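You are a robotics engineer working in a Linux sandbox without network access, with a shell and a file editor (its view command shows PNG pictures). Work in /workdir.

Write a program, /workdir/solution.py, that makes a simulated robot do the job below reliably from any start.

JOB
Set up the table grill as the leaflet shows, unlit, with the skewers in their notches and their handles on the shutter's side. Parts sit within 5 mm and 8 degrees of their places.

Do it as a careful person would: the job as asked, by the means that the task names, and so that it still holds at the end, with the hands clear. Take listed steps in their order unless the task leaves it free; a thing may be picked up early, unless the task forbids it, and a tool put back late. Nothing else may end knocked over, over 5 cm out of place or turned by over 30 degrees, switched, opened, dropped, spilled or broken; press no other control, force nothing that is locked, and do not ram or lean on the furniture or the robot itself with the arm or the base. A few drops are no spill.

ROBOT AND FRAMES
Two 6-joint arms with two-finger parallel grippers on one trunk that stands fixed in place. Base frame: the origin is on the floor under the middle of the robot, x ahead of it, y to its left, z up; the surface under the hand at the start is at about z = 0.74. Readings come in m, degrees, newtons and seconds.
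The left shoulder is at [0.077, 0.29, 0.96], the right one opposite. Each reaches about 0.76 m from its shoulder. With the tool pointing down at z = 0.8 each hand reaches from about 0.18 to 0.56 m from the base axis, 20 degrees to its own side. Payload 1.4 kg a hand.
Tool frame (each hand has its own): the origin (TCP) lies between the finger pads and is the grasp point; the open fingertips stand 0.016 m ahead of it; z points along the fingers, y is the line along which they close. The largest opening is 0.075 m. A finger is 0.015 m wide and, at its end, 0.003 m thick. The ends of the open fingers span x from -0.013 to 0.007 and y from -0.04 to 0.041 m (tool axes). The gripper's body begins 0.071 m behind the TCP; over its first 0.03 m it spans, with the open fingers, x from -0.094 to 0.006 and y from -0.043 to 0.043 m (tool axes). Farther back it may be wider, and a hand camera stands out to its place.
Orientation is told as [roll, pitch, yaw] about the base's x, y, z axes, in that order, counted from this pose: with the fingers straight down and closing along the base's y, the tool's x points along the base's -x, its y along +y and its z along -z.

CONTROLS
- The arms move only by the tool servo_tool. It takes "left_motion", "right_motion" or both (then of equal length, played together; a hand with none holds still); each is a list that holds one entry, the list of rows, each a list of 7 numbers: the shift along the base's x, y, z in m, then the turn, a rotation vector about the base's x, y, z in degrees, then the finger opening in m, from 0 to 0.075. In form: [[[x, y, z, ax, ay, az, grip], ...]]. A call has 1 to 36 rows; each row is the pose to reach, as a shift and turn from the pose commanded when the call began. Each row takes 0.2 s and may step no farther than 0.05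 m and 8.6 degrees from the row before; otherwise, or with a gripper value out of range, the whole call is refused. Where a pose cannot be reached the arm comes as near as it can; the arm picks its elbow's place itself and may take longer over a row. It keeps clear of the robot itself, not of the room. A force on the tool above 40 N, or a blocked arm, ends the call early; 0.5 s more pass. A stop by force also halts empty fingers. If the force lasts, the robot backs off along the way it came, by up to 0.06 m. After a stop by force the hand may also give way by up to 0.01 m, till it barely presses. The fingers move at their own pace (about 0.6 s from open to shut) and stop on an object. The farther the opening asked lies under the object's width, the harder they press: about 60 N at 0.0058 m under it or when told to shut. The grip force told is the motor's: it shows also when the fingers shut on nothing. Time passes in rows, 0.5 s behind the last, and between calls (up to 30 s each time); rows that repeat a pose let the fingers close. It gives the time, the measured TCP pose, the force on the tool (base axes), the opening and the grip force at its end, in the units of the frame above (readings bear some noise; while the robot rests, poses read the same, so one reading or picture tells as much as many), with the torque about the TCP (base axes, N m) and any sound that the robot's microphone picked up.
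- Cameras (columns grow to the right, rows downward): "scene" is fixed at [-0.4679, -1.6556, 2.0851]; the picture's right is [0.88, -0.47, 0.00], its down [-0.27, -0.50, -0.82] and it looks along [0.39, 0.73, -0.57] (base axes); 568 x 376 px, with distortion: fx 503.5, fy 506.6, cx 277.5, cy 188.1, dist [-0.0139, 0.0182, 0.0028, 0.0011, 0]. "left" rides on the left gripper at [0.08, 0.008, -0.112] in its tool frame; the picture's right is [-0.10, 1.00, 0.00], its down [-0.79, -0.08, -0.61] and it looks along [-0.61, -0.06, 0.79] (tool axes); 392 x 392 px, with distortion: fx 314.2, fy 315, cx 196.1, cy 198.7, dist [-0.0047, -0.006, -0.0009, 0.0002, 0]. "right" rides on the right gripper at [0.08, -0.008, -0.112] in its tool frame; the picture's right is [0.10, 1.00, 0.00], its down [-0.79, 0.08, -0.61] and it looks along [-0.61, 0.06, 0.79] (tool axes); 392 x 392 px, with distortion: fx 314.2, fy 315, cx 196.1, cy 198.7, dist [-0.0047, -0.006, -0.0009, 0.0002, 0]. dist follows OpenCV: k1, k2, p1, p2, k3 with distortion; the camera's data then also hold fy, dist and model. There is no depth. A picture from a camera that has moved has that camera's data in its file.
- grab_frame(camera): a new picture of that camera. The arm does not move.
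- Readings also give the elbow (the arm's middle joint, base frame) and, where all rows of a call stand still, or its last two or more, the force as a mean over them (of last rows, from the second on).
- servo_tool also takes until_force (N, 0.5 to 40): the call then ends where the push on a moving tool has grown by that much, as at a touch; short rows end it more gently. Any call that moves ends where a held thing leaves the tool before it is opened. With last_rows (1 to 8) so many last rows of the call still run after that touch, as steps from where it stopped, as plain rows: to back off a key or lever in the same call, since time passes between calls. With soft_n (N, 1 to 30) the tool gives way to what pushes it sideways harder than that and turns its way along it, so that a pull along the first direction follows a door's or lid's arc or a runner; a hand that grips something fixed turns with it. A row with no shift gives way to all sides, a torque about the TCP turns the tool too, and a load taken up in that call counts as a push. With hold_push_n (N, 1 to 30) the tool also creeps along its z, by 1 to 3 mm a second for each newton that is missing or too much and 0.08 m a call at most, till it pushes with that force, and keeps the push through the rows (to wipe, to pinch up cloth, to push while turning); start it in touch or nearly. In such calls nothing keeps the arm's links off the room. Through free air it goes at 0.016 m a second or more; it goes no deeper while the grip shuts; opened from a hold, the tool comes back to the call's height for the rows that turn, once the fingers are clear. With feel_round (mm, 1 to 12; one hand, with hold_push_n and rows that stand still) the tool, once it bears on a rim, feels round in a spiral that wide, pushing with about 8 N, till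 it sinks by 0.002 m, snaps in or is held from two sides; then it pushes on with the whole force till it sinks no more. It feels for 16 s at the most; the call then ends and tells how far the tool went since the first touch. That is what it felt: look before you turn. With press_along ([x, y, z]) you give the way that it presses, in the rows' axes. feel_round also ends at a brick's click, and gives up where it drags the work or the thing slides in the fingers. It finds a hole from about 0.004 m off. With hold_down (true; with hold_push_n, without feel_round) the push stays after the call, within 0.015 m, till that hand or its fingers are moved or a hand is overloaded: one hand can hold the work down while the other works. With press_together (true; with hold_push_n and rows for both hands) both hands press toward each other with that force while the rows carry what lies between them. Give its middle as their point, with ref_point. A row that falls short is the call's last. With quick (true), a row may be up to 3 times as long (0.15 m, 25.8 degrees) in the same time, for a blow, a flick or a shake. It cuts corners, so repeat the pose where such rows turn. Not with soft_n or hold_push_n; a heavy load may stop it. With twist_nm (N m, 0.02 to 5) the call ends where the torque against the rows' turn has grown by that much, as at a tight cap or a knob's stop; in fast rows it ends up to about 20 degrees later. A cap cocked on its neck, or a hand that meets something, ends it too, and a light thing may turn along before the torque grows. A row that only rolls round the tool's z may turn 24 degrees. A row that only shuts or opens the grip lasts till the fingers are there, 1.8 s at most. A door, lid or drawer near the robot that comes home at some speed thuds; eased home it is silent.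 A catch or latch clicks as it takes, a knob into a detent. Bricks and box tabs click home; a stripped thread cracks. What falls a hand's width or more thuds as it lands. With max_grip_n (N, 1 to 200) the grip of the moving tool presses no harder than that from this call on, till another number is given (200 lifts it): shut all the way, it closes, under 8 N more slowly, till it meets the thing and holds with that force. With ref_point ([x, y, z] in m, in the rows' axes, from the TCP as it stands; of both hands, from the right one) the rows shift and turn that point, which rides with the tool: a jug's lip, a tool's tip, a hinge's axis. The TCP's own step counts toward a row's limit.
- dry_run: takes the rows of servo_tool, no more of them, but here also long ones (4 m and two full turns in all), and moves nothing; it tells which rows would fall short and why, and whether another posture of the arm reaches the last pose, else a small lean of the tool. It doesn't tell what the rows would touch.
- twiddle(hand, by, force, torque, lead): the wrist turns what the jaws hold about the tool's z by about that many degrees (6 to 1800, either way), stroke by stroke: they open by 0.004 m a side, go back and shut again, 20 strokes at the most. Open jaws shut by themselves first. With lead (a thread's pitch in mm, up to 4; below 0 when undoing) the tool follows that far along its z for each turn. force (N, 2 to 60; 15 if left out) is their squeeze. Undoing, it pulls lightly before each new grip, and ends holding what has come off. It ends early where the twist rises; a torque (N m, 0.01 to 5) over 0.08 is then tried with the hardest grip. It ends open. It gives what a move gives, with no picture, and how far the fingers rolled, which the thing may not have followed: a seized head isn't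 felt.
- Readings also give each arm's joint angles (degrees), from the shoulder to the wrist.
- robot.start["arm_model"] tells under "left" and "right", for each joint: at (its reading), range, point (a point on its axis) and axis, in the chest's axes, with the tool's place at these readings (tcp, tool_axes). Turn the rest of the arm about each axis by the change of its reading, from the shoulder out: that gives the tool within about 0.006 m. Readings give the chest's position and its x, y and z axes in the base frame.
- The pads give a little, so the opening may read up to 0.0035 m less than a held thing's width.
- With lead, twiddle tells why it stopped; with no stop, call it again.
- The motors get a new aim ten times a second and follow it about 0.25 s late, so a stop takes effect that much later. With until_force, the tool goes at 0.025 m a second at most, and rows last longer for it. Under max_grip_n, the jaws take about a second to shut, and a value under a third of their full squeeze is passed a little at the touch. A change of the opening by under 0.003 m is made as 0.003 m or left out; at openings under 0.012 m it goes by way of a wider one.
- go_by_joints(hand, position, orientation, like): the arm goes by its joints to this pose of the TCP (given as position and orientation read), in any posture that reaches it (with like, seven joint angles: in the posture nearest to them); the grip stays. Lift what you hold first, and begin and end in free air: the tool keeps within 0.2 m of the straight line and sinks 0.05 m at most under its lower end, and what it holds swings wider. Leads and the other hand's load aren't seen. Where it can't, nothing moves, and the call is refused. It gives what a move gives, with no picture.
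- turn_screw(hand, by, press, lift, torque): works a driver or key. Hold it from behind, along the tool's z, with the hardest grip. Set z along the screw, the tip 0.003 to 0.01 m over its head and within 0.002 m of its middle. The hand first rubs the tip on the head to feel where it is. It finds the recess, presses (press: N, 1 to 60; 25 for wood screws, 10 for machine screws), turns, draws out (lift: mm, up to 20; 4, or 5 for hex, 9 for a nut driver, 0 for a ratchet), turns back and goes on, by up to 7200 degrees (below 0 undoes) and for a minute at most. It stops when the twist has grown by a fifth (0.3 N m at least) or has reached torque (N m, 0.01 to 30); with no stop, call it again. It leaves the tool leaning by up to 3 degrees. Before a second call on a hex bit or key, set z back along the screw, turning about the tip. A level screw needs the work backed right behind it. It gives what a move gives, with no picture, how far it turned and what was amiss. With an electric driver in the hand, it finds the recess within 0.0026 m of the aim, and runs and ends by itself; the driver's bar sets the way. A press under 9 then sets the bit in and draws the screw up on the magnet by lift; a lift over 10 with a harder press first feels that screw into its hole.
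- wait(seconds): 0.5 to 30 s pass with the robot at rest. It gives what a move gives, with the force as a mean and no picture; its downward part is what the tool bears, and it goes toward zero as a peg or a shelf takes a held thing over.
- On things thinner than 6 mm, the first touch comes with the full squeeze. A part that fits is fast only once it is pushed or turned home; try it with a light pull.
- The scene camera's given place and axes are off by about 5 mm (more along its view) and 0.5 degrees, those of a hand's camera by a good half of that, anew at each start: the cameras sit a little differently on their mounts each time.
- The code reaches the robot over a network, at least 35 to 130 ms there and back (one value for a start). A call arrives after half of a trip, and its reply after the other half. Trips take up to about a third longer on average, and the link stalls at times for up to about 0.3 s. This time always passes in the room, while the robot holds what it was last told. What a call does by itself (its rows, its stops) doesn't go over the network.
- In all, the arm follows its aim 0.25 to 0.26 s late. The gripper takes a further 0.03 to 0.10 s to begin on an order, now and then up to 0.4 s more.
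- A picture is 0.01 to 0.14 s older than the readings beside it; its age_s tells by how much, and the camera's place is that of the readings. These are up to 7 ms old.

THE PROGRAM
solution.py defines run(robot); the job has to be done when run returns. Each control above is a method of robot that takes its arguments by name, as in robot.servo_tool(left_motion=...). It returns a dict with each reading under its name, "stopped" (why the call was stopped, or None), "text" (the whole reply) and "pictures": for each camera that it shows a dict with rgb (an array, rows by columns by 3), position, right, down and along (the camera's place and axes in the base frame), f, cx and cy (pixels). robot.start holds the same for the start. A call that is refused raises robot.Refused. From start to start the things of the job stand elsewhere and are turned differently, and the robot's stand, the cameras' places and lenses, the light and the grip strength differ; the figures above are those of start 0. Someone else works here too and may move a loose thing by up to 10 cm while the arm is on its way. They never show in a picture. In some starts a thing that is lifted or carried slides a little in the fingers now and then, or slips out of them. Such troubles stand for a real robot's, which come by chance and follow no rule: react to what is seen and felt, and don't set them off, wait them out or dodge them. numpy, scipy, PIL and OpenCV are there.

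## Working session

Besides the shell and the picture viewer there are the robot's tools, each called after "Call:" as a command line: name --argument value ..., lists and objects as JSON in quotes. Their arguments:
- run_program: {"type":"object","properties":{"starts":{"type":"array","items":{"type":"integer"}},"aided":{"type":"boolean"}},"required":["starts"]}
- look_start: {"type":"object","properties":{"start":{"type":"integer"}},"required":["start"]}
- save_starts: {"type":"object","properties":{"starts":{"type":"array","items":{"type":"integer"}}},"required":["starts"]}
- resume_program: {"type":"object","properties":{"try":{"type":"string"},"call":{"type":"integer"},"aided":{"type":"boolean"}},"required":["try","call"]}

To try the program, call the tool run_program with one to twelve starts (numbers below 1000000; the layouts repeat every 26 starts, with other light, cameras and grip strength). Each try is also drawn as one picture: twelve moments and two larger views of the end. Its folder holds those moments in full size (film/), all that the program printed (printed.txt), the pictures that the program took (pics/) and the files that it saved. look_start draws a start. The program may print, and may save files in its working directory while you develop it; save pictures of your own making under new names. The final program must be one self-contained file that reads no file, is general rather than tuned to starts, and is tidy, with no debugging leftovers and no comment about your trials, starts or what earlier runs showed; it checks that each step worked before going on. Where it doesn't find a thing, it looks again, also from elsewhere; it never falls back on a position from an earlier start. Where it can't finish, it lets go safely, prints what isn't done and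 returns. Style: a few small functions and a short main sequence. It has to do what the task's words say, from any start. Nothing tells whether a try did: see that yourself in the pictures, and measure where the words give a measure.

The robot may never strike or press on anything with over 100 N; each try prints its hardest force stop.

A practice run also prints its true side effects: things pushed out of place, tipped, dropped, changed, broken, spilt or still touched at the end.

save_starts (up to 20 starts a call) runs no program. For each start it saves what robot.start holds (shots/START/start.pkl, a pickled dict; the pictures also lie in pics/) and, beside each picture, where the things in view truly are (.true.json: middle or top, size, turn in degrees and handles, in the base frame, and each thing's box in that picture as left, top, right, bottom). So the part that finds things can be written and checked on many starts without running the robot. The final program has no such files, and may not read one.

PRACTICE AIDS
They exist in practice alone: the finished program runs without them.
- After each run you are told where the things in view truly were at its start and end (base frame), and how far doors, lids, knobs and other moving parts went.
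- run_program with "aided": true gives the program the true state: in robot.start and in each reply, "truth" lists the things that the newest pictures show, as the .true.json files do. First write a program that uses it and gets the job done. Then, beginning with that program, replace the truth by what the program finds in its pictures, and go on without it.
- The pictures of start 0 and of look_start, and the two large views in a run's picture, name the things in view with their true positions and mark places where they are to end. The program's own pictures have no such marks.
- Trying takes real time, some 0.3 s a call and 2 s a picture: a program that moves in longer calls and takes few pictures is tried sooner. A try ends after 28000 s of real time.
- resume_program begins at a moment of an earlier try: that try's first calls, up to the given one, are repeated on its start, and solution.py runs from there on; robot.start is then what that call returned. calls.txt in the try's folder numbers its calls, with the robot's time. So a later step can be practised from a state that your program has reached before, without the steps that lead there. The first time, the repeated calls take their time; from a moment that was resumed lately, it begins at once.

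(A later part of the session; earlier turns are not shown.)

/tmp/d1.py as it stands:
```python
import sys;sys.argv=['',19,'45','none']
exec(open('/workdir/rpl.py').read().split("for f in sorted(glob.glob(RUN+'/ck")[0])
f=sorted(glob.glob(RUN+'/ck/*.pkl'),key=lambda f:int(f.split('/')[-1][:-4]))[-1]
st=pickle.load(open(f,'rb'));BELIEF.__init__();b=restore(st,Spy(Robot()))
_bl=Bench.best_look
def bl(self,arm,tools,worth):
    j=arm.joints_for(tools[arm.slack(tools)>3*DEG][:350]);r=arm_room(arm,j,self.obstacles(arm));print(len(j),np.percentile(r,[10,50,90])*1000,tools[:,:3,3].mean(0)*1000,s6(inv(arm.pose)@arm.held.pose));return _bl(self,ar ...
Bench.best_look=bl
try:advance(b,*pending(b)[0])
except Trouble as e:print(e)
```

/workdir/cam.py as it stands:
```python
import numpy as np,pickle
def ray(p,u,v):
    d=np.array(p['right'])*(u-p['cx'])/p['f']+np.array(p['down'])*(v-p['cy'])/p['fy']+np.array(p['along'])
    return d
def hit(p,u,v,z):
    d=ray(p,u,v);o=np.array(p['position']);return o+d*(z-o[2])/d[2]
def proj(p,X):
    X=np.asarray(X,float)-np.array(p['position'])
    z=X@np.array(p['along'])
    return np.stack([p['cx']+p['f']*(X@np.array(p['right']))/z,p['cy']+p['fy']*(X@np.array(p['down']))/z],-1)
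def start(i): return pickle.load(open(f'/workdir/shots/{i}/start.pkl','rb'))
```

```bash
cd /workdir; cat src/i_slide.py src/j_main.py
```

```text
# ---------------------------------------------------------------- making room by sliding the grill

# Where the grill's walls may be pinched: along the front and at the ends.
PINCHES = shift(*np.array([(-80, 0, 80, -122, 122), (-58, -58, -58, 0, 0), [91] * 5]) * MM) @ turn(Z, np.r_[0, 0, 0, 90, 90] * DEG)
PINCH_OPENING = 32 * MM
FOOTING = 90 * MM  # how far from its middle the grill's weight rests, which tells how it turns as it is dragged


def hardship(bench, part, pose=None, grill=None, limit=35):
    """How hard a part will be to take when its turn comes, if need be with it or the grill at another pose."""
    trial, gone = copy(bench), list(GRIPS)[:None if part.kind in SKEWERS else list(GRIPS).index(part.kind) + 1]
    trial.things = [thing for thing in bench.things if thing.kind not in gone and not thing.carrier]
    trial.grill = bench.grill if grill is None else SimpleNamespace(pose=grill)
    picks = [pick_stop(trial, arm, part, part.pose if pose is None else pose) for arm in bench.arms]
    return np.clip(cheapest([[(pick,)] for pick in picks], limit)[0], 5, limit)


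@lru_cache(maxsize=None)
def front_row():
    """For each place in the front row of charcoal, the tool's poses over it that keep off the walls, seen from the grill."""
    (spots, holds, _, costs, _), grill = grips('charcoal'), shift(z=TABLE)
    poses = [shift(z=11 * MM) @ place @ (spots @ holds)[costs < 3] for _, place in STEPS[6:8]]
    return [tools[hand_room(grill @ tools, 29 * MM, [(SHAPES['grill'], grill)]) > 0] for tools in poses]


def strain(bench, grill):
    """A cost that grows with every bit by which the grill, at this pose, is too far off for laying the front row."""
    nearer = shift(x=-np.arange(24)[:, None] * 4 * MM) @ grill
    return 2 * sum(np.all([arm.slack(nearer @ tools) < 5 * DEG for arm in bench.arms], (0, 2)).sum() for tools in front_row())


def in_the_way(bench, thing, path):
    return thing.carrier is not bench.grill and elbow_room(bench.grill.shape, path[1:], [(thing.shape, thing.pose)]).min() < 6 * MM


def slides(bench):
    """The slides that meet nothing but charcoal and end near the grill's site: each an arm, its grasp, and the grill's path."""
    others = [thing for thing in bench.things if thing.kind != 'charcoal']
    flip, tilt = combinations((0, np.pi), np.array((0, 10, 20, 30, 40)) * DEG)
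    for pinch, heading, length in itertools.product(PINCHES, np.linspace(0, -np.pi, 7), (0.022, 0.038)):
        x, y = length * np.cos(heading), length * np.sin(heading)
        move = np.array([x, y, 0, 0, 0, (pinch[X, 3] * y - pinch[Y, 3] * x) / FOOTING ** 2])
        path = bench.grill.pose @ twist(np.linspace(0 * move, move, 5))
        total = untwist(inv(bench.site) @ path[-1])
        if norm(total[:2]) > 0.043 or abs(total[5]) > 22 * DEG or any(in_the_way(bench, thing, path) for thing in others):
            continue
        for arm, grasp in itertools.product(bench.arms, pinch @ turn(Z, flip) @ turn(Y, -tilt) @ DOWN @ shift(*-PAD)):
            way = path[0] @ grasp @ shift(z=-np.array([0, 0.02, BACK]))
            if arm.slack(np.vstack([way, path @ grasp])).min() > 4 * DEG and hand_room(
                    way, PINCH_OPENING, bench.obstacles(arm)).min() > 4 * MM:
                yield arm, grasp, path
                break


def slide(bench, arm, grasp, path):
    grill, lag = bench.grill, np.zeros(3)
    arm.set_grip(PINCH_OPENING)
    bench.go(arm, arm.joints_for(grill.pose @ grasp @ shift(z=-BACK)))
    if not bench.check_grill(arm.look()) or max(arm.move(grill.pose @ grasp @ shift(z=-back)) for back in (0.015, 0)) > 8 * MM:
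        raise Trouble('the fingers did not get round the wall of the grill')
    arm.set_grip(0, max_grip_n=200)
    start = (grill.pose @ grasp - arm.pose)[:3, 3]
    for _ in range(7):
        arm.move(shift(*lag - start) @ path[-1] @ grasp, pace=0.15, touch=True)
        short = ((path[-1] @ grasp - arm.pose)[:3, 3] - start) * (1, 1, 0)
        lag += short * min(1, 0.011 / norm(short))
        log('  slide short', short * 1000, arm.force)
        if norm(short) < 3 * MM or norm(arm.force[:2]) > 27:
            break
    grill.put(shift(*-short) @ path[-1], LYING * (1, 1, 0.3, 0.3, 0.3, 1))
    arm.move(arm.pose)
    arm.set_grip(PINCH_OPENING)
    arm.move(arm.pose @ shift(z=-BACK))
    bench.find_grill()


def set_aside(bench, part, path):
    """Carries a part out of the grill's path."""
    def plan():
        picks = [pick_stop(bench, arm, part, part.pose) for arm in bench.arms]
        return cheapest([[(pick, place_stop(bench, pick.arm, part, spot))] for pick in picks for spot in spots[:8]])[1:]
    spots = free_spots(bench, part, 100)
    spots = spots[elbow_room(part.shape, spots, [(bench.grill.shape, pose) for pose in path]) > 0.028]
    pick, end, _ = pick_up(bench, plan)
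    put(bench, pick.arm, end.pose[None])


def make_room(bench, parts):
    """Slides the grill a little if it bars the way to some of the parts or stands too far off; tells whether it did."""
    def total(parts, path):
        blocking = [thing for thing in bench.things if thing.kind == 'charcoal' and in_the_way(bench, thing, path)]
        return (sum(hardship(bench, part, grill=path[-1]) for part in parts if part not in blocking)
                + sum(hardship(bench, part) + 1 for part in blocking) + strain(bench, path[-1]))
    stay = np.array([bench.grill.pose] * 2)
    parts = [part for part in parts if box_distance(apply(inv(stay[0]), part.middle[None]), bench.grill.shape.bounds[None]) < 0.13]
    barred = [part for part in parts if hardship(bench, part) > hardship(bench, part, grill=shift(x=9)) + 6]
    log('barred', len(barred), 'strain', strain(bench, stay[0]))
    if barred or strain(bench, stay[0]) > 8:
        for arm, grasp, path in sorted(slides(bench), key=lambda choice: total(barred, choice[2]))[:3]:
            log('  after', s6(inv(stay[0]) @ path[-1]), total(parts, path), total(parts, stay), strain(bench, path[-1]))
            if total(parts, path) < total(parts, stay) - 5:
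                for thing in bench.things:
                    if in_the_way(bench, thing, path):
                        set_aside(bench, thing, path)
                slide(bench, arm, grasp, path)
                return True


# ---------------------------------------------------------------- raking in what lies out of reach

RUN_UP = 22 * MM
Pushes = namedtuple('Pushes', 'kind ends strokes poses costs')


def apart(shape, poses, goals):
    """How far a part's ends are, at each of the poses, from where they are at the nearest goal."""
    ends = np.outer((-0.35, 0.35), shape.size * (1, 0, 0))
    return norm(apply(poses, ends)[:, None] - apply(goals, ends), axis=-1).mean(-1).min(-1, initial=1)


def easy_poses(bench, part):
    """The nearest poses to which a part can slide and in which it is easy to take."""
    spots, holds, widths, costs, _ = grips(part.kind)
    (x, y, yaw), plain = RNG.uniform(-1, 1, (3, 500000)), (costs < 5) & (holds[:, X, Z] > 0.5)
    poses, rows = shift(0.1 * x - 0.05, 0.33 * y ** 3) @ part.pose @ turn(Z, yaw * np.pi / 2), RNG.choice(np.flatnonzero(plain), len(x))
    tools, obstacles = shift(z=5 * MM) @ poses @ (spots @ holds)[rows], bench.obstacles(bench.arms[0], part)
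    good = np.flatnonzero(np.max([arm.slack(tools) for arm in bench.arms], 0) > 2 * DEG)
    for share in np.linspace(1, 0.2, 9):
        middles = part.middle + share * (poses[good] - part.pose)[:, None, :3, 3] + (0, 0, MM)
        good = good[clearance(middles, 0.0, obstacles) > 11 * MM]
    poses = np.vstack([poses[some[(elbow_room(part.shape, poses[some], obstacles) > -MM) & (
        hand_room(tools[some], widths[rows[some]] + 8 * MM, obstacles) > 2 * MM)]] for some in np.array_split(good, 20)])
    poses = poses[np.argsort(apart(part.shape, poses, part.pose[None]))[:80]]
    poses = np.array(list(itertools.islice((pose for pose in poses if hardship(bench, part, pose, limit=5.5) < 5.5), 8)))
    return poses if part.kind in SKEWERS else np.vstack([poses, poses @ turn(Z, np.pi)])


def pushes(bench, part, goals):
    """The pushes that do most to make a part easy to take: where each ends, its way, the part's pose then, and a cost.

    Flat parts are pushed by their handles. At the swirl's distance from the middle, a push turns as much as it shifts.
    """
    body, height, swirl = (part.shape.bounds, 7 * MM, 22 * MM) if part.kind in ROUND else (part.shape.boxes[1], 14 * MM, 45 * MM)
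    (low, high), side = body[X], body[Y, 1]
    spots = [(low, 0, 0), (high, 0, np.pi)] + [(x, sign * side, -sign * np.pi / 2) for sign in (-1, 1)
                                               for x in np.array((-30, -16, -7, 0, 7, 16, 30)) * MM if abs(x) < 0.8 * high]
    spot, slant, length = combinations(range(len(spots)), (-0.4, 0, 0.4), (0.015, 0.03, 0.05))
    x, y, heading = np.array(spots)[spot].T + np.outer((0, 0, 1), slant)
    ways, lever = np.c_[np.cos(heading), np.sin(heading), 0 * x], x * np.sin(heading) - y * np.cos(heading)
    travel = length / (1 + (lever / swirl) ** 2)
    poses = part.pose @ twist(np.c_[ways * travel[:, None], 0 * x, 0 * x, travel * lever / swirl ** 2])
    gains = (apart(part.shape, part.pose[None], goals) - apart(part.shape, poses, goals)) * (1 - abs(slant) / 2)
    gains *= (spot > 1) | (length < 0.02)  # pushed end on for long, a part swerves
    gains *= elbow_room(part.shape, poses, bench.obstacles(bench.arms[0], part)) > -3 * MM
    best = np.argsort(-gains)[:min(np.sum(gains > 0), 24)]
    ends = apply(part.pose, np.c_[x, y, 0 * x + height] + ways * length[:, None])
    strokes = ways @ part.pose[:3, :3].T * (length + RUN_UP)[:, None]
    return Pushes(part.kind, ends[best], strokes[best], poses[best], 3 * np.log(gains.max() / gains[best]))


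def rake_stop(bench, arm, stick, choice):
    """Ways to make one of the pushes with an end of the stick, which is a rail or a skewer."""
    (low, high), edge = stick.shape.bounds[X], stick.shape.boxes[0, Z, 0]
    tips = np.array([shift(-high, 0, -edge), turn(Z, np.pi) @ shift(-low, 0, -edge)])
    which, above, swing, slope, roll, tip = combinations(
        np.arange(len(choice.ends)), (0, 6), range(-90, 91, 15), (12, 25, 42, 60), range(-50, 51, 25), (0, 1))
    ends, backs = choice.ends[which] + np.outer(above, (0, 0, MM)), -choice.strokes[which]
    heading = np.arctan2(*(ends - arm.foot.base[:3, 3])[:, 1::-1].T) + swing * DEG
    poses = shift(*ends.T) @ turn(Z, heading) @ turn(Y, slope * DEG) @ turn(X, roll * DEG) @ tips[tip]
    good = np.arange(len(poses))
    for share in (1, 0.5, 0):
        obstacles = [(shape, pose) for shape, pose in bench.obstacles(arm, stick) if share == 1 or shape is not SHAPES[choice.kind]]
        good = good[elbow_room(stick.shape, shift(*share * backs[good].T) @ poses[good], obstacles) > 4 * MM]
    costs = choice.costs[which] + (roll / 35) ** 2 + above / 3
    stop = load_stop(bench, arm, stick, poses[0], poses[good], backs[good], 0 * good, costs[good])
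    stop.outcomes = choice.poses[which[good]]
    return stop


def rake(bench, part):
    """Draws a part to where it can be taken, if there is a way to: with a rail or, once they bear skewers, a skewer."""
    def plan():
        picks = [pick_stop(bench, arm, stick, stick.pose) for stick in sticks for arm in bench.arms]
        return cheapest([[(pick, ends[pick.arm])] for pick in picks])[1:]
    kinds = SKEWERS if any(thing.carrier for thing in bench.things if thing.kind in SKEWERS) else ['rail']
    sticks = [thing for thing in bench.things if thing.kind in kinds and thing is not part]
    try:
        goals = easy_poses(bench, part)
        log("RAKE goals", *map(s6, goals[:8:3]))
        ends = {arm: rake_stop(bench, arm, sticks[0], pushes(bench, part, goals)) for arm in bench.arms}
        plan()
    except SETBACKS:
        log('RAKE impossible')
        return
    pick, end, grip = pick_up(bench, plan)
    log('RAKE', part.kind, s6(part.pose), pick.arm.side, pick.least[grip], end.least[grip], s6(inv(pick.part.pose) @ pick.arm.pose))
    for _ in range(12):
        stroke(bench, pick.arm, part, goals)
        if hardship(bench, part, limit=8) < 8:
            break
    empty_hands(bench)


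def stroke(bench, arm, part, goals):
    """One push with the rake, and a look at where the part has got to."""
    def plan():
        _, (stop,), _ = cheapest([[(rake_stop(bench, arm, arm.held, choice),)]])
        tool, back, _ = stop.best(0)
        return shift(*back) @ tool, tool, stop.outcomes[stop.costs[0].argmin()]
    choice, over = pushes(bench, part, goals), shift(z=0.04)
    bench.go(arm, arm.joints_for(over @ plan()[0]))
    look_with_load(bench, arm.look())
    start, end, outcome = plan()
    bench.go(arm, arm.joints_for(over @ start))
    arm.move(start)
    arm.move(end, pace=0.15)
    log('  pushed', (end - start)[:3, 3] * 1000, 'to', s6(outcome), 'rail', arm.held.pose[:3, X] * 100)
    arm.move(over @ shift(*0.2 * (start - end)[:3, 3]) @ end)
    part.put(outcome, LYING)
    shot = bench.look_at(arm, part, (0.2, 0.5))
    bench.check_grill(shot)
    found = np.array([pose for _, pose, _ in detect([shot], bench.site, [part.kind] * 4, bench.screens())])
    part.put(found[norm(found[:, :3, 3] - outcome[:3, 3], axis=1).argmin()], LYING)
    find_again(bench, shot, part)


# ---------------------------------------------------------------- the job

def pending(bench):
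    return [(kind, place) for kind, place in STEPS
            if not any(part.inspected and seated(part, [(kind, place)]) for part in bench.things if part.kind == kind)]


def bring_within_reach(bench, kind):
    """Eases the way to the parts while that is simple: the grill slides best empty, and a free rail rakes best."""
    loose = [thing for thing in bench.things if thing.kind in GRIPS and thing.kind != 'shutter' and not thing.carrier]
    for _ in range(3 * (sum(part.kind == 'rail' for part in loose) == 2)):
        if not make_room(bench, [part for part in loose if kind in ('shutter', part.kind)]):
            break
    wanted, limit = [part for part in loose if part.kind in (SKEWERS if kind == 'rail' else [kind])], 25 if kind in SKEWERS else 10
    far = [part for part in wanted if hardship(bench, part, limit=limit) == limit]
    for part in far if kind == 'rail' else far[:far == wanted]:
        rake(bench, part)


def advance(bench, steps):
    """Carries one part to the place of the first of these steps, or to where it can be gripped better."""
    kind, place = steps[0]
    parts = [part for part in bench.things if part.kind == kind and not seated(part)]
    astray = [part for part in parts if part.carrier is bench.grill]
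    if not parts:
        raise Trouble('no %s was found' % kind)
    if not astray:
        bring_within_reach(bench, kind)
        if len(pending(bench)) > len(steps):
            return  # the rake came out of the grill, and goes back first
    for part in astray:
        part.corrections += 1
        if kind == 'charcoal' and apart(part.shape, part.pose[None], bench.grill.pose @ place @ turn(Z, np.array((0, np.pi)))) < 0.018:
            return shove(bench, part, place)
    pick, end, grip = pick_up(bench, lambda: plan_carry(bench, astray or parts, bench.grill.pose @ place))
    put(bench, pick.arm, end.pose[None], end.least[grip] + 9)
    log('PLACED', kind, s6(inv(bench.grill.pose @ end.pose) @ pick.part.pose), seated(pick.part))


def back_off(bench):
    """Takes the hands up and out of whatever they have met, and notes what has slipped out of them."""
    for arm in bench.arms:
        if arm.held:
            arm.note(arm.robot.wait(seconds=1.5))
            if arm.width < 2.5 * MM:
                bench.things.remove(arm.held)
                bench.dropped.add(arm.held.kind)
                arm.held = None
        if arm.grip == 0 and not arm.held:
            arm.set_grip(arm.width + 8 * MM)
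        if arm.pose[Z, 3] < TABLE + 0.13:
            arm.move(lifted(arm.pose, arm.held.pose) if arm.held else arm.pose @ shift(z=-0.04))


def empty_hands(bench):
    for arm in bench.arms:
        if arm.held:
            put(bench, arm, inv(bench.grill.pose) @ np.vstack([free_spots(bench, arm.held, 60), arm.held.origin[None]]))
        if hand_room(arm.pose[None], OPEN, bench.obstacles(arm))[0] < 5 * MM:
            bench.go(arm, PARKED)
        arm.set_grip(OPEN)


def take_stock(bench):
    """Frees the hands and finds everything afresh."""
    back_off(bench)
    bench.find_grill()
    empty_hands(bench)
    for part in [part for part in bench.things if part.carrier is bench.grill and not (part.inspected and seated(part))]:
        with suppress(Trouble):
            inspect(bench, bench.nearest_arm(part), part)
    bench.find_things()
    for kind, place in pending(bench)[:1]:
        if sum(thing.kind == kind for thing in bench.things) < KIT.count(kind):
            search_grill(bench, kind, place)


def finish(bench):
    """Lets go of everything and takes the hands clear."""
    with suppress(*SETBACKS):
        back_off(bench)
        empty_hands(bench)
    for arm in sorted(bench.arms, key=lambda arm: -norm(arm.joints - PARKED)):
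        with suppress(*SETBACKS):
            if arm.held:
                bench.go(arm, arm.joints_for(shift(z=0.04) @ arm.held.origin @ inv(arm.held.pose) @ arm.pose))
                arm.send(np.eye(4), shift(z=np.arange(-1, -11, -1) * 5 * MM), until_force=15)
        with suppress(*SETBACKS):
            arm.held = None
            arm.set_grip(max(arm.grip, arm.width + 8 * MM))
            bench.go(arm, PARKED)


def run(robot):
    bench, tries, in_doubt = Bench(robot), Counter(), True
    while (steps := pending(bench)) and tries[len(steps)] < 16:
        tries[len(steps)] += 1
        try:
            if in_doubt:
                take_stock(bench)
            else:
                advance(bench, steps)
            in_doubt = False
        except SETBACKS as trouble:
            print('Setback:', trouble)
            in_doubt = True
    finish(bench)
    print('Not in place: ' + ', '.join(kind for kind, _ in pending(bench)) if pending(bench) else 'The grill is set up.')
```

```bash
cd /workdir; cat src/b_see.py; cat x_dbg.py x_main.py build.py ed.py
```

```text
# ---------------------------------------------------------------- pictures

def camera_pose(picture):
    pose = shift(*picture['position'])
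    pose[:3, :3] = Rotation.from_matrix(np.array([picture[key] for key in ('right', 'down', 'along')]).T).as_matrix()
    return pose


def project(lens, points):
    """The pixels of points given in the camera's frame."""
    depth = np.maximum(points[..., Z], 1e-3)
    x, y = (points[..., X] / depth).clip(-1.5, 1.5), (points[..., Y] / depth).clip(-1.5, 1.5)
    k1, k2, p1, p2 = lens['dist'][:4]
    r = x * x + y * y
    scale = 1 + k1 * r + k2 * r * r
    return np.stack([lens['cx'] + lens['f'] * (x * scale + 2 * p1 * x * y + p2 * (r + 2 * x * x)),
                     lens['cy'] + lens['fy'] * (y * scale + p1 * (r + 2 * y * y) + 2 * p2 * x * y)], -1)


def lookup(image, pixels):
    """The image's values at the pixels, nought outside."""
    column, row = np.moveaxis(np.rint(pixels).astype(int), -1, 0)
    height, width = image.shape[-2:]
    inside = (column >= 0) & (column < width) & (row >= 0) & (row < height)
    return image[..., row.clip(0, height - 1), column.clip(0, width - 1)] * inside


def unobstructed(lens, mount, width):
    """Which pixels the hand's own gripper leaves free."""
    free = np.zeros(lens['rgb'].shape[:2], np.uint8)
    free[1:-1, 1:-1] = 1
    body = np.array(list(itertools.product((-0.094, 0.007), (-0.07, 0.07), (-0.064, -0.09))))
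    for piece in finger_pieces(width) + [body]:
        cv2.fillConvexPoly(free, cv2.convexHull(np.rint(project(lens, apply(inv(mount), piece))).astype(np.int32)), 0)
    return cv2.erode(free, np.ones((7, 7), np.uint8)) > 0


DARK, PALE, RED, AMBER, GREEN = range(5)
# Charcoal is as dark as the grates, but it darkens towards its contour and hides their slots. What speaks for it, every
# 1.5 mm from well inside the contour to just outside: a rise in brightness, an edge along it, and an edge across it.
SHADING = np.array([(-4, -4, -5, -4, 2, 5, 3, 2, 2), (0, 0, -2, -1, 2, 4, 8, 5, 0), (0, 0, 0, -2, -6, -6, -2, 2, 1)])


class View:
    """A picture of a hand camera, and the means to fit shapes to it."""

    def __init__(self, picture, free):
        self.picture, self.free = picture, free
        self.tones = cv2.GaussianBlur(np.sqrt(picture['rgb'].astype(np.float32)), (0, 0), 0.7)
        self.logs = np.log(cv2.GaussianBlur(picture['rgb'].astype(np.float32), (0, 0), 0.8) + 4)

    @cached_property
    def edge_maps(self):
        """For two blurs and twelve directions, how much edge there is near each pixel."""
        dx, dy = (cv2.Sobel(self.tones, cv2.CV_32F, *order) / 8 for order in ((1, 0), (0, 1)))
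        strongest = (dx * dx + dy * dy).argmax(-1)[..., None]
        dx, dy = (np.take_along_axis(d, strongest, -1)[..., 0] for d in (dx, dy))
        strength, angle = np.minimum(np.hypot(dx, dy), 0.4) * self.free, np.arctan2(dy, dx)
        sharp = [strength * np.square(np.square(np.square(np.cos(angle - k * np.pi / 12)))) for k in range(12)]
        return [[np.uint8(cv2.GaussianBlur(edges, (0, 0), blur) * 630) for edges in sharp] for blur in (2.5, 1.3)]

    @cached_property
    def colours(self):
        """How well each pixel suits each of the COLOURS, judged against the wood of the table."""
        light, warm, green = np.moveaxis(self.logs @ np.float32([[1 / 3, 1, -0.45], [1 / 3, 0, 1], [1 / 3, -1, -0.55]]), -1, 0)
        wood = self.free * np.exp(-((warm - 0.42) / 0.12) ** 2 - ((green - 0.02) / 0.05) ** 2) + 1e-6
        for _ in range(3):
            warm, green = warm - np.average(warm, weights=wood), green - np.average(green, weights=wood)
            wood = self.free * np.exp(-(warm / 0.09) ** 2 - (green / 0.025) ** 2) + 1e-6
        warm = warm - (cv2.medianBlur(np.uint8(warm.clip(0, 0.3) * 255), 101) / 255) * (warm / 0.1).clip(0, 1)  # shade is warmer
        light = light - np.average(light, weights=wood)
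        light = light - cv2.blur(light * wood, (91, 91)) / (cv2.blur(wood, (91, 91)) + 0.01)
        grey = expit((0.17 * np.minimum(abs(light), 0.9) - 0.17 - warm) / 0.03) * expit((0.04 - green) / 0.02)
        ruddy, yellow = expit((warm - 0.2) / 0.05), expit((green - 0.09 * warm + 0.01) / 0.02)
        leek = expit((green - 0.09) / 0.02) * expit((0.2 - warm) / 0.04)
        return np.float32([grey * expit(-light / 0.06), grey * expit(light / 0.06), ruddy * (1 - yellow), ruddy * yellow, leek])

    def nearest_edges(self, pixels, normals, reach):
        """How far along each normal the likeliest edge lies, and whether there is one."""
        steps = np.arange(-reach - 1, reach + 1.1, 0.5)
        across = pixels[:, None] + steps[:, None] * normals[:, None]
        profile = np.mean([cv2.remap(self.tones, (across + k * normals[:, None, ::-1] * (1, -1)).astype(np.float32),
                                     None, cv2.INTER_LINEAR, borderMode=cv2.BORDER_REPLICATE) for k in range(-2, 3)], 0)
        slope = norm(profile[:, 2:] - profile[:, :-2], axis=-1)
        before, here, after, steps = slope[:, :-2], slope[:, 1:-1], slope[:, 2:], steps[2:-2]
        peaks = (here >= before) & (here > after) & (here > 0.2)
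        score = peaks * np.minimum(here, 1.5) * np.exp(-(steps / reach) ** 2)
        best = np.arange(len(pixels)), score.argmax(1)
        fine = 0.25 * (before - after)[best] / np.minimum((before - 2 * here + after)[best], -1e-6)
        return steps[best[1]] + fine.clip(-0.25, 0.25), peaks[best]


class Sight:
    """The outline of a shape in a view. The shape's pose is given in the camera's frame, as are those of the blockers."""

    def __init__(self, view, shape, pose, blockers):
        self.view, self.shape, self.pose, self.blockers = view, shape, pose, blockers
        points, ways, swells = shape.outline(inv(pose)[:3, 3])
        seen = lookup(view.free, project(view.picture, apply(pose, points)))
        for other, place in [(shape, pose), *blockers]:
            local, eye = apply(inv(place) @ pose, points), inv(place)[:3, 3]
            if other is shape or hidden(local[seen], eye, other.bounds[None]).any():
                seen[seen] = ~hidden(local[seen], eye, other.cores)
        self.points, self.swells, rough = points[seen], swells[seen], np.flatnonzero(seen) >= shape.edges.shape[1]
        along = np.diff(project(view.picture, apply(pose, self.points + np.multiply.outer((0, MM), ways[seen]))), axis=0)[0]
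        normals, self.weights = unit(along)[:, ::-1] * (-1, 1), np.minimum(norm(along, axis=1), 1) + 1e-9
        # A lump's contour may be some pixels off; points that run in a rare direction have more votes.
        self.normals = normals * (1 + rough * 0.6 * MM * view.picture['f'] / norm(apply(pose, self.points), axis=1))[:, None]
        rarity = np.sum(normals @ inv(normals.T * self.weights @ normals + 3 * np.eye(2)) * normals, 1)
        self.votes = np.sqrt(self.weights) * (1 + self.weights.sum() * rarity)

    def moved(self, move):
        return Sight(self.view, self.shape, self.pose @ twist(move), self.blockers)

    def scores(self, level, moves):
        """How well the outline lies on blurred edges after each of the twists."""
        marks = np.cumsum(self.votes)
        some = np.searchsorted(marks, np.linspace(0, marks[-1], 120, endpoint=False))
        bins = np.rint(np.arctan2(*self.normals[some].T[::-1]) * 12 / np.pi).astype(int) % 12
        pixels = project(self.view.picture, apply(self.pose @ twist(moves), self.points[some]))
        return sum(lookup(edges, pixels[:, bins == k]).sum(1) for k, edges in enumerate(self.view.edge_maps[level]))

    def shading(self, moves):
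        """How much the picture looks like charcoal along the outline after each of the twists, on the scale of a share."""
        outs, (out, along) = unit(self.swells), combinations(np.arange(-9, 5, 1.5) * MM, (-MM, 0, MM))
        ways = unit(np.cross(outs, self.points - inv(self.pose)[:3, 3]))
        points = self.points[:, None] + out[:, None] * outs[:, None] + along[:, None] * ways[:, None]
        pixels = np.float32(project(self.view.picture, apply(self.pose @ twist(moves), points.reshape(-1, 3))))
        light = cv2.remap(self.view.logs.mean(-1), pixels, None, cv2.INTER_LINEAR, borderMode=cv2.BORDER_REPLICATE)
        light = light.reshape(len(moves), -1, 10, 3)
        rise, across = np.tanh(np.diff(light.mean(-1)) / 0.2), np.tanh(abs(light[..., :-1, 2] - light[..., :-1, 0]) / 0.3)
        return (rise @ SHADING[0] + abs(rise) @ SHADING[1] + across @ SHADING[2]) @ self.votes / self.votes.mean() / 950

    def misfits(self, poses, swells, reach):
        """For each point: how a step from the first pose and swell to each later one moves it across the outline, how far
        off the nearest edge lies, how far that can be trusted, and its votes."""
        pixels = project(self.view.picture, apply(poses, self.points + swells[:, None, None] * self.swells))
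        offsets, found = self.view.nearest_edges(pixels[0], self.normals, reach)
        steps = np.sum((pixels[1:] - pixels[0]) * self.normals, -1) / np.sum(self.normals ** 2, -1)
        return np.c_[steps.T, offsets, found * self.weights * min(2, 300 / len(found)), self.votes]


def fit(sights, spread):
    """The twist that lays a shape on the pictures, its covariance, and the share of the outline that fits."""
    return max((fine_fit(sights, spread, start) for start in [np.zeros(6), *rough_fits(sights, spread)]),
               key=lambda fit: fit[2] - 0.004 * fit[0] @ inv(spread) @ fit[0])


def fit_with_leeway(sights, spread, leeways, jumps=(), method=fit):
    """A fit, and by which of the leeways it takes the shape to have moved: by none, unless that fits clearly better.

    The jumps are other poses in which the shape may lie, seen from the expected one.
    """
    best, merit, still = None, -1, np.zeros(6)
    for penalty, leeway, jump in [(0, still, still), *((0.06, still, jump) for jump in map(untwist, jumps)),
                                  *((0.08 * rank, leeway, still) for rank, leeway in enumerate(leeways, 1))]:
        if merit < 1 - penalty:
            move, left, share = method([sight.moved(jump) for sight in sights], spread + np.diag(leeway ** 2))
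            if share - penalty > merit:
                best, merit = (untwist(twist(jump) @ twist(move)), left, share, leeway), share - penalty
    return best


def fit_charcoal(sights, spread):
    """Like fit, for a stick of charcoal in the grill."""
    best, root = np.zeros((1, 6)), np.linalg.cholesky(spread)
    for scale in (1, 0.3, 0.15, 0.1):
        tries = np.resize(best, (600, 6)) + scale * RNG.normal(size=(600, 6)) @ root.T
        seen = [sight for sight in (sight.moved(best[0]) for sight in sights) if len(sight.points) >= 12]
        scores = sum(sight.shading(tries - best[0]) for sight in seen) / len(sights)
        scores = scores - 0.023 * np.sum(tries @ inv(spread) * tries, 1)
        best = tries[np.argsort(-scores)[:int(12 + 20 * scale)]]
    return np.median(best, 0), spread / 36, scores.max()


def rough_fits(sights, spread):
    """A few unlike twists, out of many drawn from the spread (a covariance), that lay the outline on edges."""
    sights, best = [sight for sight in sights if len(sight.points) >= 12], np.zeros((1, 6))
    for level, scale, count in ((0, 1.3, 1500), (0, 0.35, 600), (1, 0.2, 600), (1, 0.1, 600)) * bool(sights):
        tries = np.resize(best, (count, 6)) + scale * RNG.normal(size=(count, 6)) @ np.linalg.cholesky(spread).T
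        scores = sum(sight.scores(level, tries) for sight in sights) * (1 - 0.004 * np.sum(tries @ inv(spread) * tries, 1))
        tries, best = tries[np.argsort(-scores)], []
        pixels = np.hstack([project(s.view.picture, apply(s.pose @ twist(tries), s.shape.foot)) for s in sights])
        while len(tries) and len(best) < 20:
            best.append(tries[0])
            unlike = norm(pixels - pixels[0], axis=2).mean(1) > 4
            tries, pixels = tries[unlike], pixels[unlike]
    return best[:5]


def fine_fit(sights, spread, start):
    move, firmness = np.r_[start, 0], inv(block_diag(spread, 1))
    poses, sights = [sight.pose for sight in sights], [sight.moved(start) for sight in sights]
    for reach in (4, 3, 2, 2, 1.5):
        nudged = move + 1e-5 * np.eye(8, 7, -1)
        rows = [sight.misfits(pose @ twist(nudged[:, :6]), nudged[:, 6], reach)
                for pose, sight in zip(poses, sights) if len(sight.points) >= 12]
        if not rows:
            return np.zeros(6), spread, 0.0
        rows = np.vstack(rows)
        slopes, (offsets, weights, votes), step = rows[:, :7] / 1e-5, rows[:, 7:].T, np.zeros(7)
        for _ in range(5):
            misfit = offsets - slopes @ step
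            trust = weights / (1 + (misfit / (0.35 * reach)) ** 2)
            left = inv(slopes.T * trust @ slopes + firmness)
            step = left @ (slopes.T @ (trust * offsets) - firmness @ move)
        move = move + step
    return move[:6], left[:6, :6], np.average((weights > 0) & (np.abs(misfit) < 1), weights=votes)
# ---- debugging harness (not part of the final program)
import pickle,time,os,traceback,sys
from PIL import Image,ImageDraw
np.set_printoptions(precision=1,suppress=True,linewidth=200)
KIND={'ash pan':'pan','fire grate':'grate','charcoal stick':'charcoal','vent shutter':'shutter','skewer rail':'rail','chicken skewer':'chicken','leek skewer':'leek','clay table grill':'grill','shutter holder':'holder','skewer platter':'platter'}
class D: n=0;truth=[];bench=None;t0=time.time();c0=time.process_time();f=None;last=None;rec=[]
def log(*a):
    D.f=D.f or open('log.txt','w');print('[%d]'%D.n,*a,file=D.f,flush=True)
class Spy:
    def __init__(s,r):s.r=r;s.start=r.start;s.Refused=r.Refused
    def __getattr__(s,k):
        def f(**a):
            r=getattr(s.r,k)(**a);D.n+=1;D.last=r
            D.rec.append((a,{q:v for q,v in r.items() if q not in('pictures','text')}))
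            if k=='grab_frame':
                D.truth=r.get('truth',[])
                for t in D.truth:
                    if KIND.get(t['name'])=='grill':D.G=shift(*t['centre'])@turn(Z,t['yaw']*DEG)@shift(0,5.45*MM,-.05)
            if r.get('stopped'):log('STOPPED',r['stopped'])
            for l in r.get('text','').split('\n'):
                if any(w in l for w in('sound','thud','click','heard')):log('TEXT',l[:200])
            return r
        return f
D.G=None
def s6(T):v=untwist(T)/six(1,1);return '(%.1f %.1f %.1f|%.1f %.1f %.1f)'%tuple(v)
def overlay(shot,thing):
    if not hasattr(shot,'im'):shot.im=Image.fromarray(shot.picture['rgb']).resize((784,784),Image.BICUBIC);shot.n=D.n
    b=D.bench;s=shot.sight(thing,[b.grill]+b.things if b and b.grill else []);px=project(shot.picture,apply(s.pose,s.points))
    d=ImageDraw.Draw(shot.im)
    for u,v in px*2+0.5:d.rectangle((u-.5,v-.5,u+.5,v+.5),fill=(0,255,0) if thing.kind!='grill' else (255,0,255))
    os.makedirs('ov',exist_ok=True);shot.im.save('ov/%03d.jpg'%shot.n,quality=88)
    return len(px)
def true_of(th):
    """the nearest true thing of that kind: its middle in the true grill's frame, and its record"""
    b=D.bench
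    if D.G is None or not b.grill:return None
    m=apply(inv(b.grill.pose),th.middle[None])[0]
    tr=[(apply(inv(D.G),np.array([t['centre']]))[0],t) for t in D.truth if KIND.get(t['name'])==th.kind]
    return min(tr,key=lambda p:norm(p[0]-m)) if tr else None
def err(th):
    t=true_of(th)
    if t is None:return ''
    if th.kind=='grill':return (th.pose-D.G)[:3,3]*1000
    return '%s tilt %d'%((apply(inv(D.bench.grill.pose),th.middle[None])[0]-t[0])*1000,t[1]['tilt'])
def off_place(p,t):
    k=KIND[t['name']];d,pl=min(((p-apply(pl,SHAPES[k].middle[None])[0],pl) for kk,pl in STEPS if kk==k),key=lambda d:norm(d[0]))
    if k=='grate':d=d+pl[:3,3]*(1.5/57.5,0,0)
    return d*1000,(t['yaw']-np.arctan2(D.G[Y,X],D.G[X,X])/DEG+90)%180-90,t['tilt']
def truly(th):
    t=true_of(th)
    return '' if t is None else 'TRUE %s yaw %.0f tilt %.0f'%off_place(*t)
_fit=fit
def fit(*a):
    r=_fit(*a);D.shares.append(r[2]);return r
D.shares=[]
_locate=Shot.locate
def locate(shot,thing,others=(),least=0.5,*a,**k):
    before=inv(shot.eye)@thing.pose;D.shares=[]
    share=_locate(shot,thing,others,least,*a,**k)
    if thing.kind!='hand':
        n=overlay(shot,thing);after=inv(shot.eye)@thing.pose
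        log('  loc',shot.arm.side[0],thing.kind,'/'.join('%.2f'%s+'*'*int(s==share and len(D.shares)>1) for s in D.shares),n,'moved',s6(inv(before)@after),'vs truth',err(thing))
    return share
Shot.locate=locate
_fwl=fit_with_leeway
def fit_with_leeway(sights,sp,lee,jumps=(),method=None):
    D.shares=[];D.sights=sights
    def m(*b):
        r=(fit_charcoal if method is fit_charcoal else _fit)(*b);D.shares.append(r[2]);return r
    return _fwl(sights,sp,lee,jumps,m)
_inspect=inspect
def inspect(bench,arm,part):
    try:_inspect(bench,arm,part)
    finally:
        for s in D.sights:
            if s.shape is part.shape:overlay(s.view,part)
        log('  inspected',part.kind,'/'.join('%.2f'%s for s in D.shares),'err',err(part),truly(part))
_let_go=let_go
def let_go(bench,arm,place,opening,rise):
    part=arm.held;log('  before release',truly(part))
    if D.G is not None and part.kind=='charcoal':
        arm.set_grip(opening);arm.robot.grab_frame(camera=arm.side);log('  opened',truly(part))
    return _let_go(bench,arm,place,opening,rise)
def verdict(robot):
    """true offsets of what shows at the end"""
    seen={}
    for c in('scene','left','right'):
        robot.grab_frame(camera=c)
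        for t in D.truth:seen[t['name'],tuple(t['centre'])]=t
    out=[]
    for t in seen.values():
        if KIND.get(t['name']) in dict(STEPS):
            d,yaw,tilt=off_place(apply(inv(D.G),np.array([t['centre']]))[0],t);log('END',KIND[t['name']],d,'yaw %.0f tilt %.0f'%(yaw,tilt))
            out.append('%s %.1f'%(KIND[t['name']][:4],norm(d))+(' %d/%d'%(yaw,tilt) if max(abs(yaw),tilt)>4 else ''))
    print(len(out),'seen;',', '.join(sorted(o for o in out if float(o.split()[1])>3 or '/' in o)))
def traced(owner,name,after=None):
    f=getattr(owner,name) if owner else globals()[name]
    def g(*a,**k):
        t=time.process_time()
        try:r=f(*a,**k)
        except Trouble as e:
            if not getattr(e,'told',0):log('TROUBLE in',name,':',e);e.told=1
            raise
        if after:after(r,time.process_time()-t,*a,**k)
        return r
    if owner:setattr(owner,name,g)
    else:globals()[name]=g
traced(Arm,'move',lambda r,t,arm,*a,**k:log('  move miss(base)',(arm.pose-a[-1])[:3,3]*1000,'rot',untwist(inv(a[-1])@arm.pose)[3:]/DEG,'F',arm.force))
traced(Arm,'set_grip',lambda r,t,arm,w,**k:log('  grip %.1f -> %.1f'%(w*1000,arm.width*1000)))
traced(Bench,'go',lambda r,t,b,arm,j:log('  go',arm.side[0],j/DEG,'miss',(arm.joints-j)/DEG,'%.1fs'%t))
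traced(None,'cheapest',lambda r,t,*a,**k:log('  cheapest %.1f %.1fs'%(r[0],t)))
traced(Bench,'find_things',lambda r,t,b:log('things',Counter(t.kind for t in b.things),'%.0fs'%t))
_init=Bench.__init__
def init(b,robot):D.bench=b;_init(b,robot)
Bench.__init__=init
_stroke=stroke
def stroke(bench,arm,part,goals):
    _stroke(bench,arm,part,goals);log('  pushed ->',s6(part.pose),'err',err(part),'rail',s6(inv(arm.pose)@arm.held.pose))
def checkpoint(extra=None):
    b=D.bench;rs=[a.robot for a in b.arms]
    for a in b.arms:a.robot=None
    ids={id(o):i for i,o in enumerate(b.arms+[b.grill]+b.things)}
    def fr(f):return (f.slots,f.base,ids.get(id(f.carrier)))
    st=dict(site=b.site,n=D.n,v=BELIEF.values,s=BELIEF.spread,rng=RNG.bit_generator.state,extra=extra,things=[(t.kind,fr(t)) for t in [b.grill]+b.things],
        arms=[dict(camera=fr(a.camera),held=ids.get(id(a.held)),**{k:getattr(a,k) for k in('joints','grip','width','reading','lens')}) for a in b.arms])
    os.makedirs('ck',exist_ok=True);pickle.dump(st,open('ck/%d.pkl'%D.n,'wb'))
    for a,r in zip(b.arms,rs):a.robot=r
    log('CHECKPOINT',extra,'cpu %.0f wall %.0f'%(time.process_time()-D.c0,time.time()-D.t0))
def restore(st,robot):
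    b=Bench.__new__(Bench);D.bench=b;D.n=st['n']
    if robot is not None:robot.start=dict(robot.start,pictures={s:a['lens'] for s,a in zip(('left','right'),st['arms'])})
    b.arms=[Arm(robot,s) for s in('left','right')];b.failed_grips=[];b.dropped=set();b.site=st.get('site')
    T=[Thing(k,np.eye(4),LYING) for k,_ in st['things']];b.grill,b.things=T[0],T[1:];objs=b.arms+T
    def fr(f,v):f.slots,f.base,f.carrier=v[0],v[1],None if v[2] is None else objs[v[2]]
    for t,(_,v) in zip(T,st['things']):fr(t,v);t.inspected=True
    for a,s in zip(b.arms,st['arms']):
        fr(a.camera,s['camera']);a.held=None if s['held'] is None else objs[s['held']]
        for k in('joints','grip','width','reading','lens'):setattr(a,k,s[k])
    BELIEF.values,BELIEF.spread=st['v'],st['s'];RNG.bit_generator.state=st['rng']
    return b
_run,_advance=run,advance
def advance(bench,steps):
    if D.n>1100:raise KeyError('gave up')
    checkpoint(len(steps));D.carries=getattr(D,'carries',0)+1;_advance(bench,steps)
_print=print
def print(*a,**k):
    if a and a[0]=='Setback:':
        e=a[1];log('FAILED',e);_print(D.n,str(e)[:60])
        if not isinstance(e,Trouble):log(traceback.format_exc())
        D.noway=getattr(D,'noway',0)+('no way to handle' in str(e))
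        if D.noway>=5:raise KeyError('gave up')
    else:_print(*a,**k)
def run(robot):
    robot=Spy(robot)
    try:
        try:_run(robot)
        except KeyError as e:
            if 'gave up' not in str(e):raise
            finish(D.bench)
        print('left',len(pending(D.bench)),'carries',D.carries)
        if D.G is not None:verdict(robot)
    except Exception:
        log(traceback.format_exc());print(traceback.format_exc().splitlines()[-1])
    pickle.dump(D.rec,open('rec.pkl','wb'))
import glob,sys
src=''.join(open(f).read() for f in sorted(glob.glob('/workdir/src/[a-y]_*.py')))
open('/workdir/core.py','w').write(src)
if len(sys.argv)>1:
    open('/workdir/solution.py','w').write(src+''.join('\n\n'+open(f).read() for f in sys.argv[1:] if f!='final'))
def sub(f,*pairs):
    f=f if f.startswith('x_') or f.startswith('t') else 'src/'+f.removesuffix('.py')+'.py'
    s=open(f).read()
    for a,b in zip(pairs[::2],pairs[1::2]):
        assert s.count(a)==1,(f,a,s.count(a));s=s.replace(a,b)
    open(f,'w').write(s)
def cut(f,a,b,new):
    f=f if f.startswith('x_') or f.startswith('t') else 'src/'+f.removesuffix('.py')+'.py'
    s=open(f).read();assert s.count(a)==1,(f,a,s.count(a));i=s.index(a);j=s.index(b,i+1) if b else len(s)
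    open(f,'w').write(s[:i]+new+s[j:])
```

```bash
cd /workdir; cat d1.py; cat t16.py; cat rk1.py; cat lg.py; ls runs | tail -12; grep -n "FAILED\|TROUBLE" runs/026_start138/log.txt | head -40
```

```text
import sys,glob
exec(open('/workdir/core.py').read());exec(open('/workdir/x_dbg.py').read())
def log(*a):print(*a)
from cam import start
class R:
    start=start(0)
def load(run,s,n):
    st=pickle.load(open('/workdir/runs/%03d_start%s/ck/%s.pkl'%(int(run),s,n),'rb'));return restore(st,R())
if __name__=='__main__':
    b=load(*sys.argv[1:4]);kind,place=pending(b)[0];print(kind,s6(place))
    parts=[p for p in b.things if p.kind==kind and not seated(p)]
    for p in parts:
        print(s6(p.pose),s6(inv(b.grill.pose)@p.pose),'hard',hardship(b,p))
        for a in b.arms:print('  pick',a.side,cheapest([[(pick_stop(b,a,p,p.pose),)]],45)[0])
    for a in b.arms:print('  place',a.side,cheapest([[(place_stop(b,a,parts[0],b.grill.pose@place),)]],45)[0])
# offline run with a perfect robot and the true layout
import sys,os,time
os.makedirs('/tmp/fake',exist_ok=True)
exec(open('/workdir/core.py').read());exec(open('/workdir/x_dbg.py').read())
import core,t14,ds
from cam import start
class Fake:
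    class Refused(Exception):pass
    def __init__(s,n):
        s.start=start(n);s.r={k:v for k,v in s.start.items()};s.width=0.01
    def grab_frame(s,camera):
        a=next(a for a in D.bench.arms if a.side==camera);c=a.reading@a.camera.base
        return dict(pictures={camera:dict(s.start['pictures'][camera],position=c[:3,3],right=c[:3,0],down=c[:3,1],along=c[:3,2])})
    def servo_tool(s,**k):
        for side in('left','right'):
            if side+'_motion' in k:
                rows=np.array(k[side+'_motion'][0]);d=np.diff(np.vstack([0*rows[0],rows]),axis=0)
                assert len(rows)<=36 and norm(d[:,:3],axis=1).max()<=.05
                R=Rotation.from_rotvec(np.vstack([[0,0,0],rows[:,3:6]]),degrees=True);assert (R[1:]*R[:-1].inv()).magnitude().max()<8.6*DEG
                s.r[side+'_position']=s.r[side+'_position']+rows[-1,:3]
                s.r[side+'_orientation']=(R[-1]*Rotation.from_euler('xyz',s.r[side+'_orientation'],degrees=True)).as_euler('xyz',degrees=True)
                s.r[side+'_gripper_width']=max(rows[-1,6],s.width)
        return dict(s.r,stopped=None)
Shot.locate=lambda *a,**k:1.0
fit_with_leeway=lambda s,sp,*l,**k:(setattr(D,'sights',[]),(np.zeros(6),sp,1.0,0))[1]
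_take=take
def take(bench,pick,grip,*a):
    R.width=grips(pick.part.kind)[2][grip];out.append('%s %s%.1f'%(pick.part.kind[:3],pick.arm.side[0],pick.least[grip]));return _take(bench,pick,grip,*a)
_ch=cheapest
def cheapest(plans,*a):
    r=_ch(plans,*a);D.cost=r[0];return r
_pc=plan_carry
def plan_carry(*a):
    r=_pc(*a);out.append('|%.1f'%D.cost);return r
def layout(n):
    return pickle.load(open('/workdir/layouts.pkl','rb'))[n]
if __name__=='__main__':
  for n in map(int,sys.argv[1:]):
    os.chdir('/workdir');R=Fake(n);BELIEF.__init__();T,leaf=layout(n);b=Bench(Spy(R));out=[];t0=time.time();os.chdir('/tmp/fake')
    for k,p in T:
        t=Thing(k,p,LYING)
        if k=='grill':b.grill=t
        else:b.things.append(t)
    b.site=b.grill.pose;b.things.append(Thing('leaflet',b.grill.pose@shift(*leaf)@turn(X,-30*DEG),LYING))
    for _ in range(24):
        if not pending(b):break
        kind,place=pending(b)[0]
        try:advance(b,pending(b))
        except Trouble as e:
            part=next((a.held for a in b.arms if a.held),None) or [t for t in b.things if t.kind==kind and not seated(t)][0]
            out.append('[%s %.2f %.2f]'%(e,*part.middle[:2]));part.put(place,LYING,b.grill)
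            for a in b.arms:a.held=None
    import resource;print(n,round(time.time()-t0),'%dMB'%(resource.getrusage(0).ru_maxrss/1000),' '.join(out),flush=True)
import sys
exec(open('/workdir/far.py').read().split("if __name__=='__main__':\n  for n in range")[0])
def log(*a):
    if a[0][:4]=='RAKE' or a[0]=='  pushed':print('  ',*a,flush=True)
def detect(shots,site,wanted,screens,*a):return [(0,D.part.pose,1)]
_rake=rake
def rake(b,p):D.part=p;_rake(b,p)
for n in map(int,sys.argv[1:]):
    out=[];b=bench(n);t=time.time()
    for kind,gone in(('charcoal',('pan','grate','shutter')),('rail',('charcoal',))):
      b.things=[t for t in b.things if t.kind not in gone and not(t.kind=='charcoal' and t.middle[0]<.72)]
      for _ in range(3):
        try:bring_within_reach(b,kind);break
        except SETBACKS as e:print(e);empty_hands(b)
    print(n,out,time.time()-t)
import sys,glob,re
run=glob.glob('/workdir/runs/%03d_start%s'%(int(sys.argv[1]),sys.argv[2]))[0]
for l in open(run+'/log.txt'):
    m=re.match(r'\[(\d+)\]',l)
    if m and not re.search(r"\]\s+go |grip 75|cheapest",l) and any(int(a.split('-')[0])<=int(m[1])<=int(a.split('-')[-1]) for a in sys.argv[3:]) and 'TEXT stopped' not in l:
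        l=re.sub(r' +',' ',l.rstrip());l=re.sub(r' rot \[.*?\]','',l).replace('vs truth','T').replace('miss(base) ','').replace('[ ','[')
        print(l[:150])
025_start112
025_start120
025_start127
025_start86
025_start94
026_start130
026_start132
026_start137
026_start138
026_start144
026_start146
026_start153
819:[312] TROUBLE in cheapest : no way to handle the charcoal
820:[312] FAILED no way to handle the charcoal
875:[354] TROUBLE in cheapest : no way to handle the charcoal
876:[354] FAILED no way to handle the charcoal
929:[396] TROUBLE in cheapest : no way to handle the charcoal
930:[396] FAILED no way to handle the charcoal
1253:[557] FAILED the chicken is not where it was
1382:[619] TROUBLE in go : no free way for the left arm
1383:[619] FAILED no free way for the left arm
1495:[681] TROUBLE in go : no free way for the left arm
1496:[681] FAILED no free way for the left arm
1789:[847] TROUBLE in move : stopped in row 5 (left hand): the held thing left the tool; the commanded pose is now the measured one
1790:[847] FAILED stopped in row 5 (left hand): the held thing left the tool; the commanded pose is now the measured one
1906:[929] TROUBLE in cheapest : no way to handle the chicken
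1907:[929] FAILED no way to handle the chicken
```

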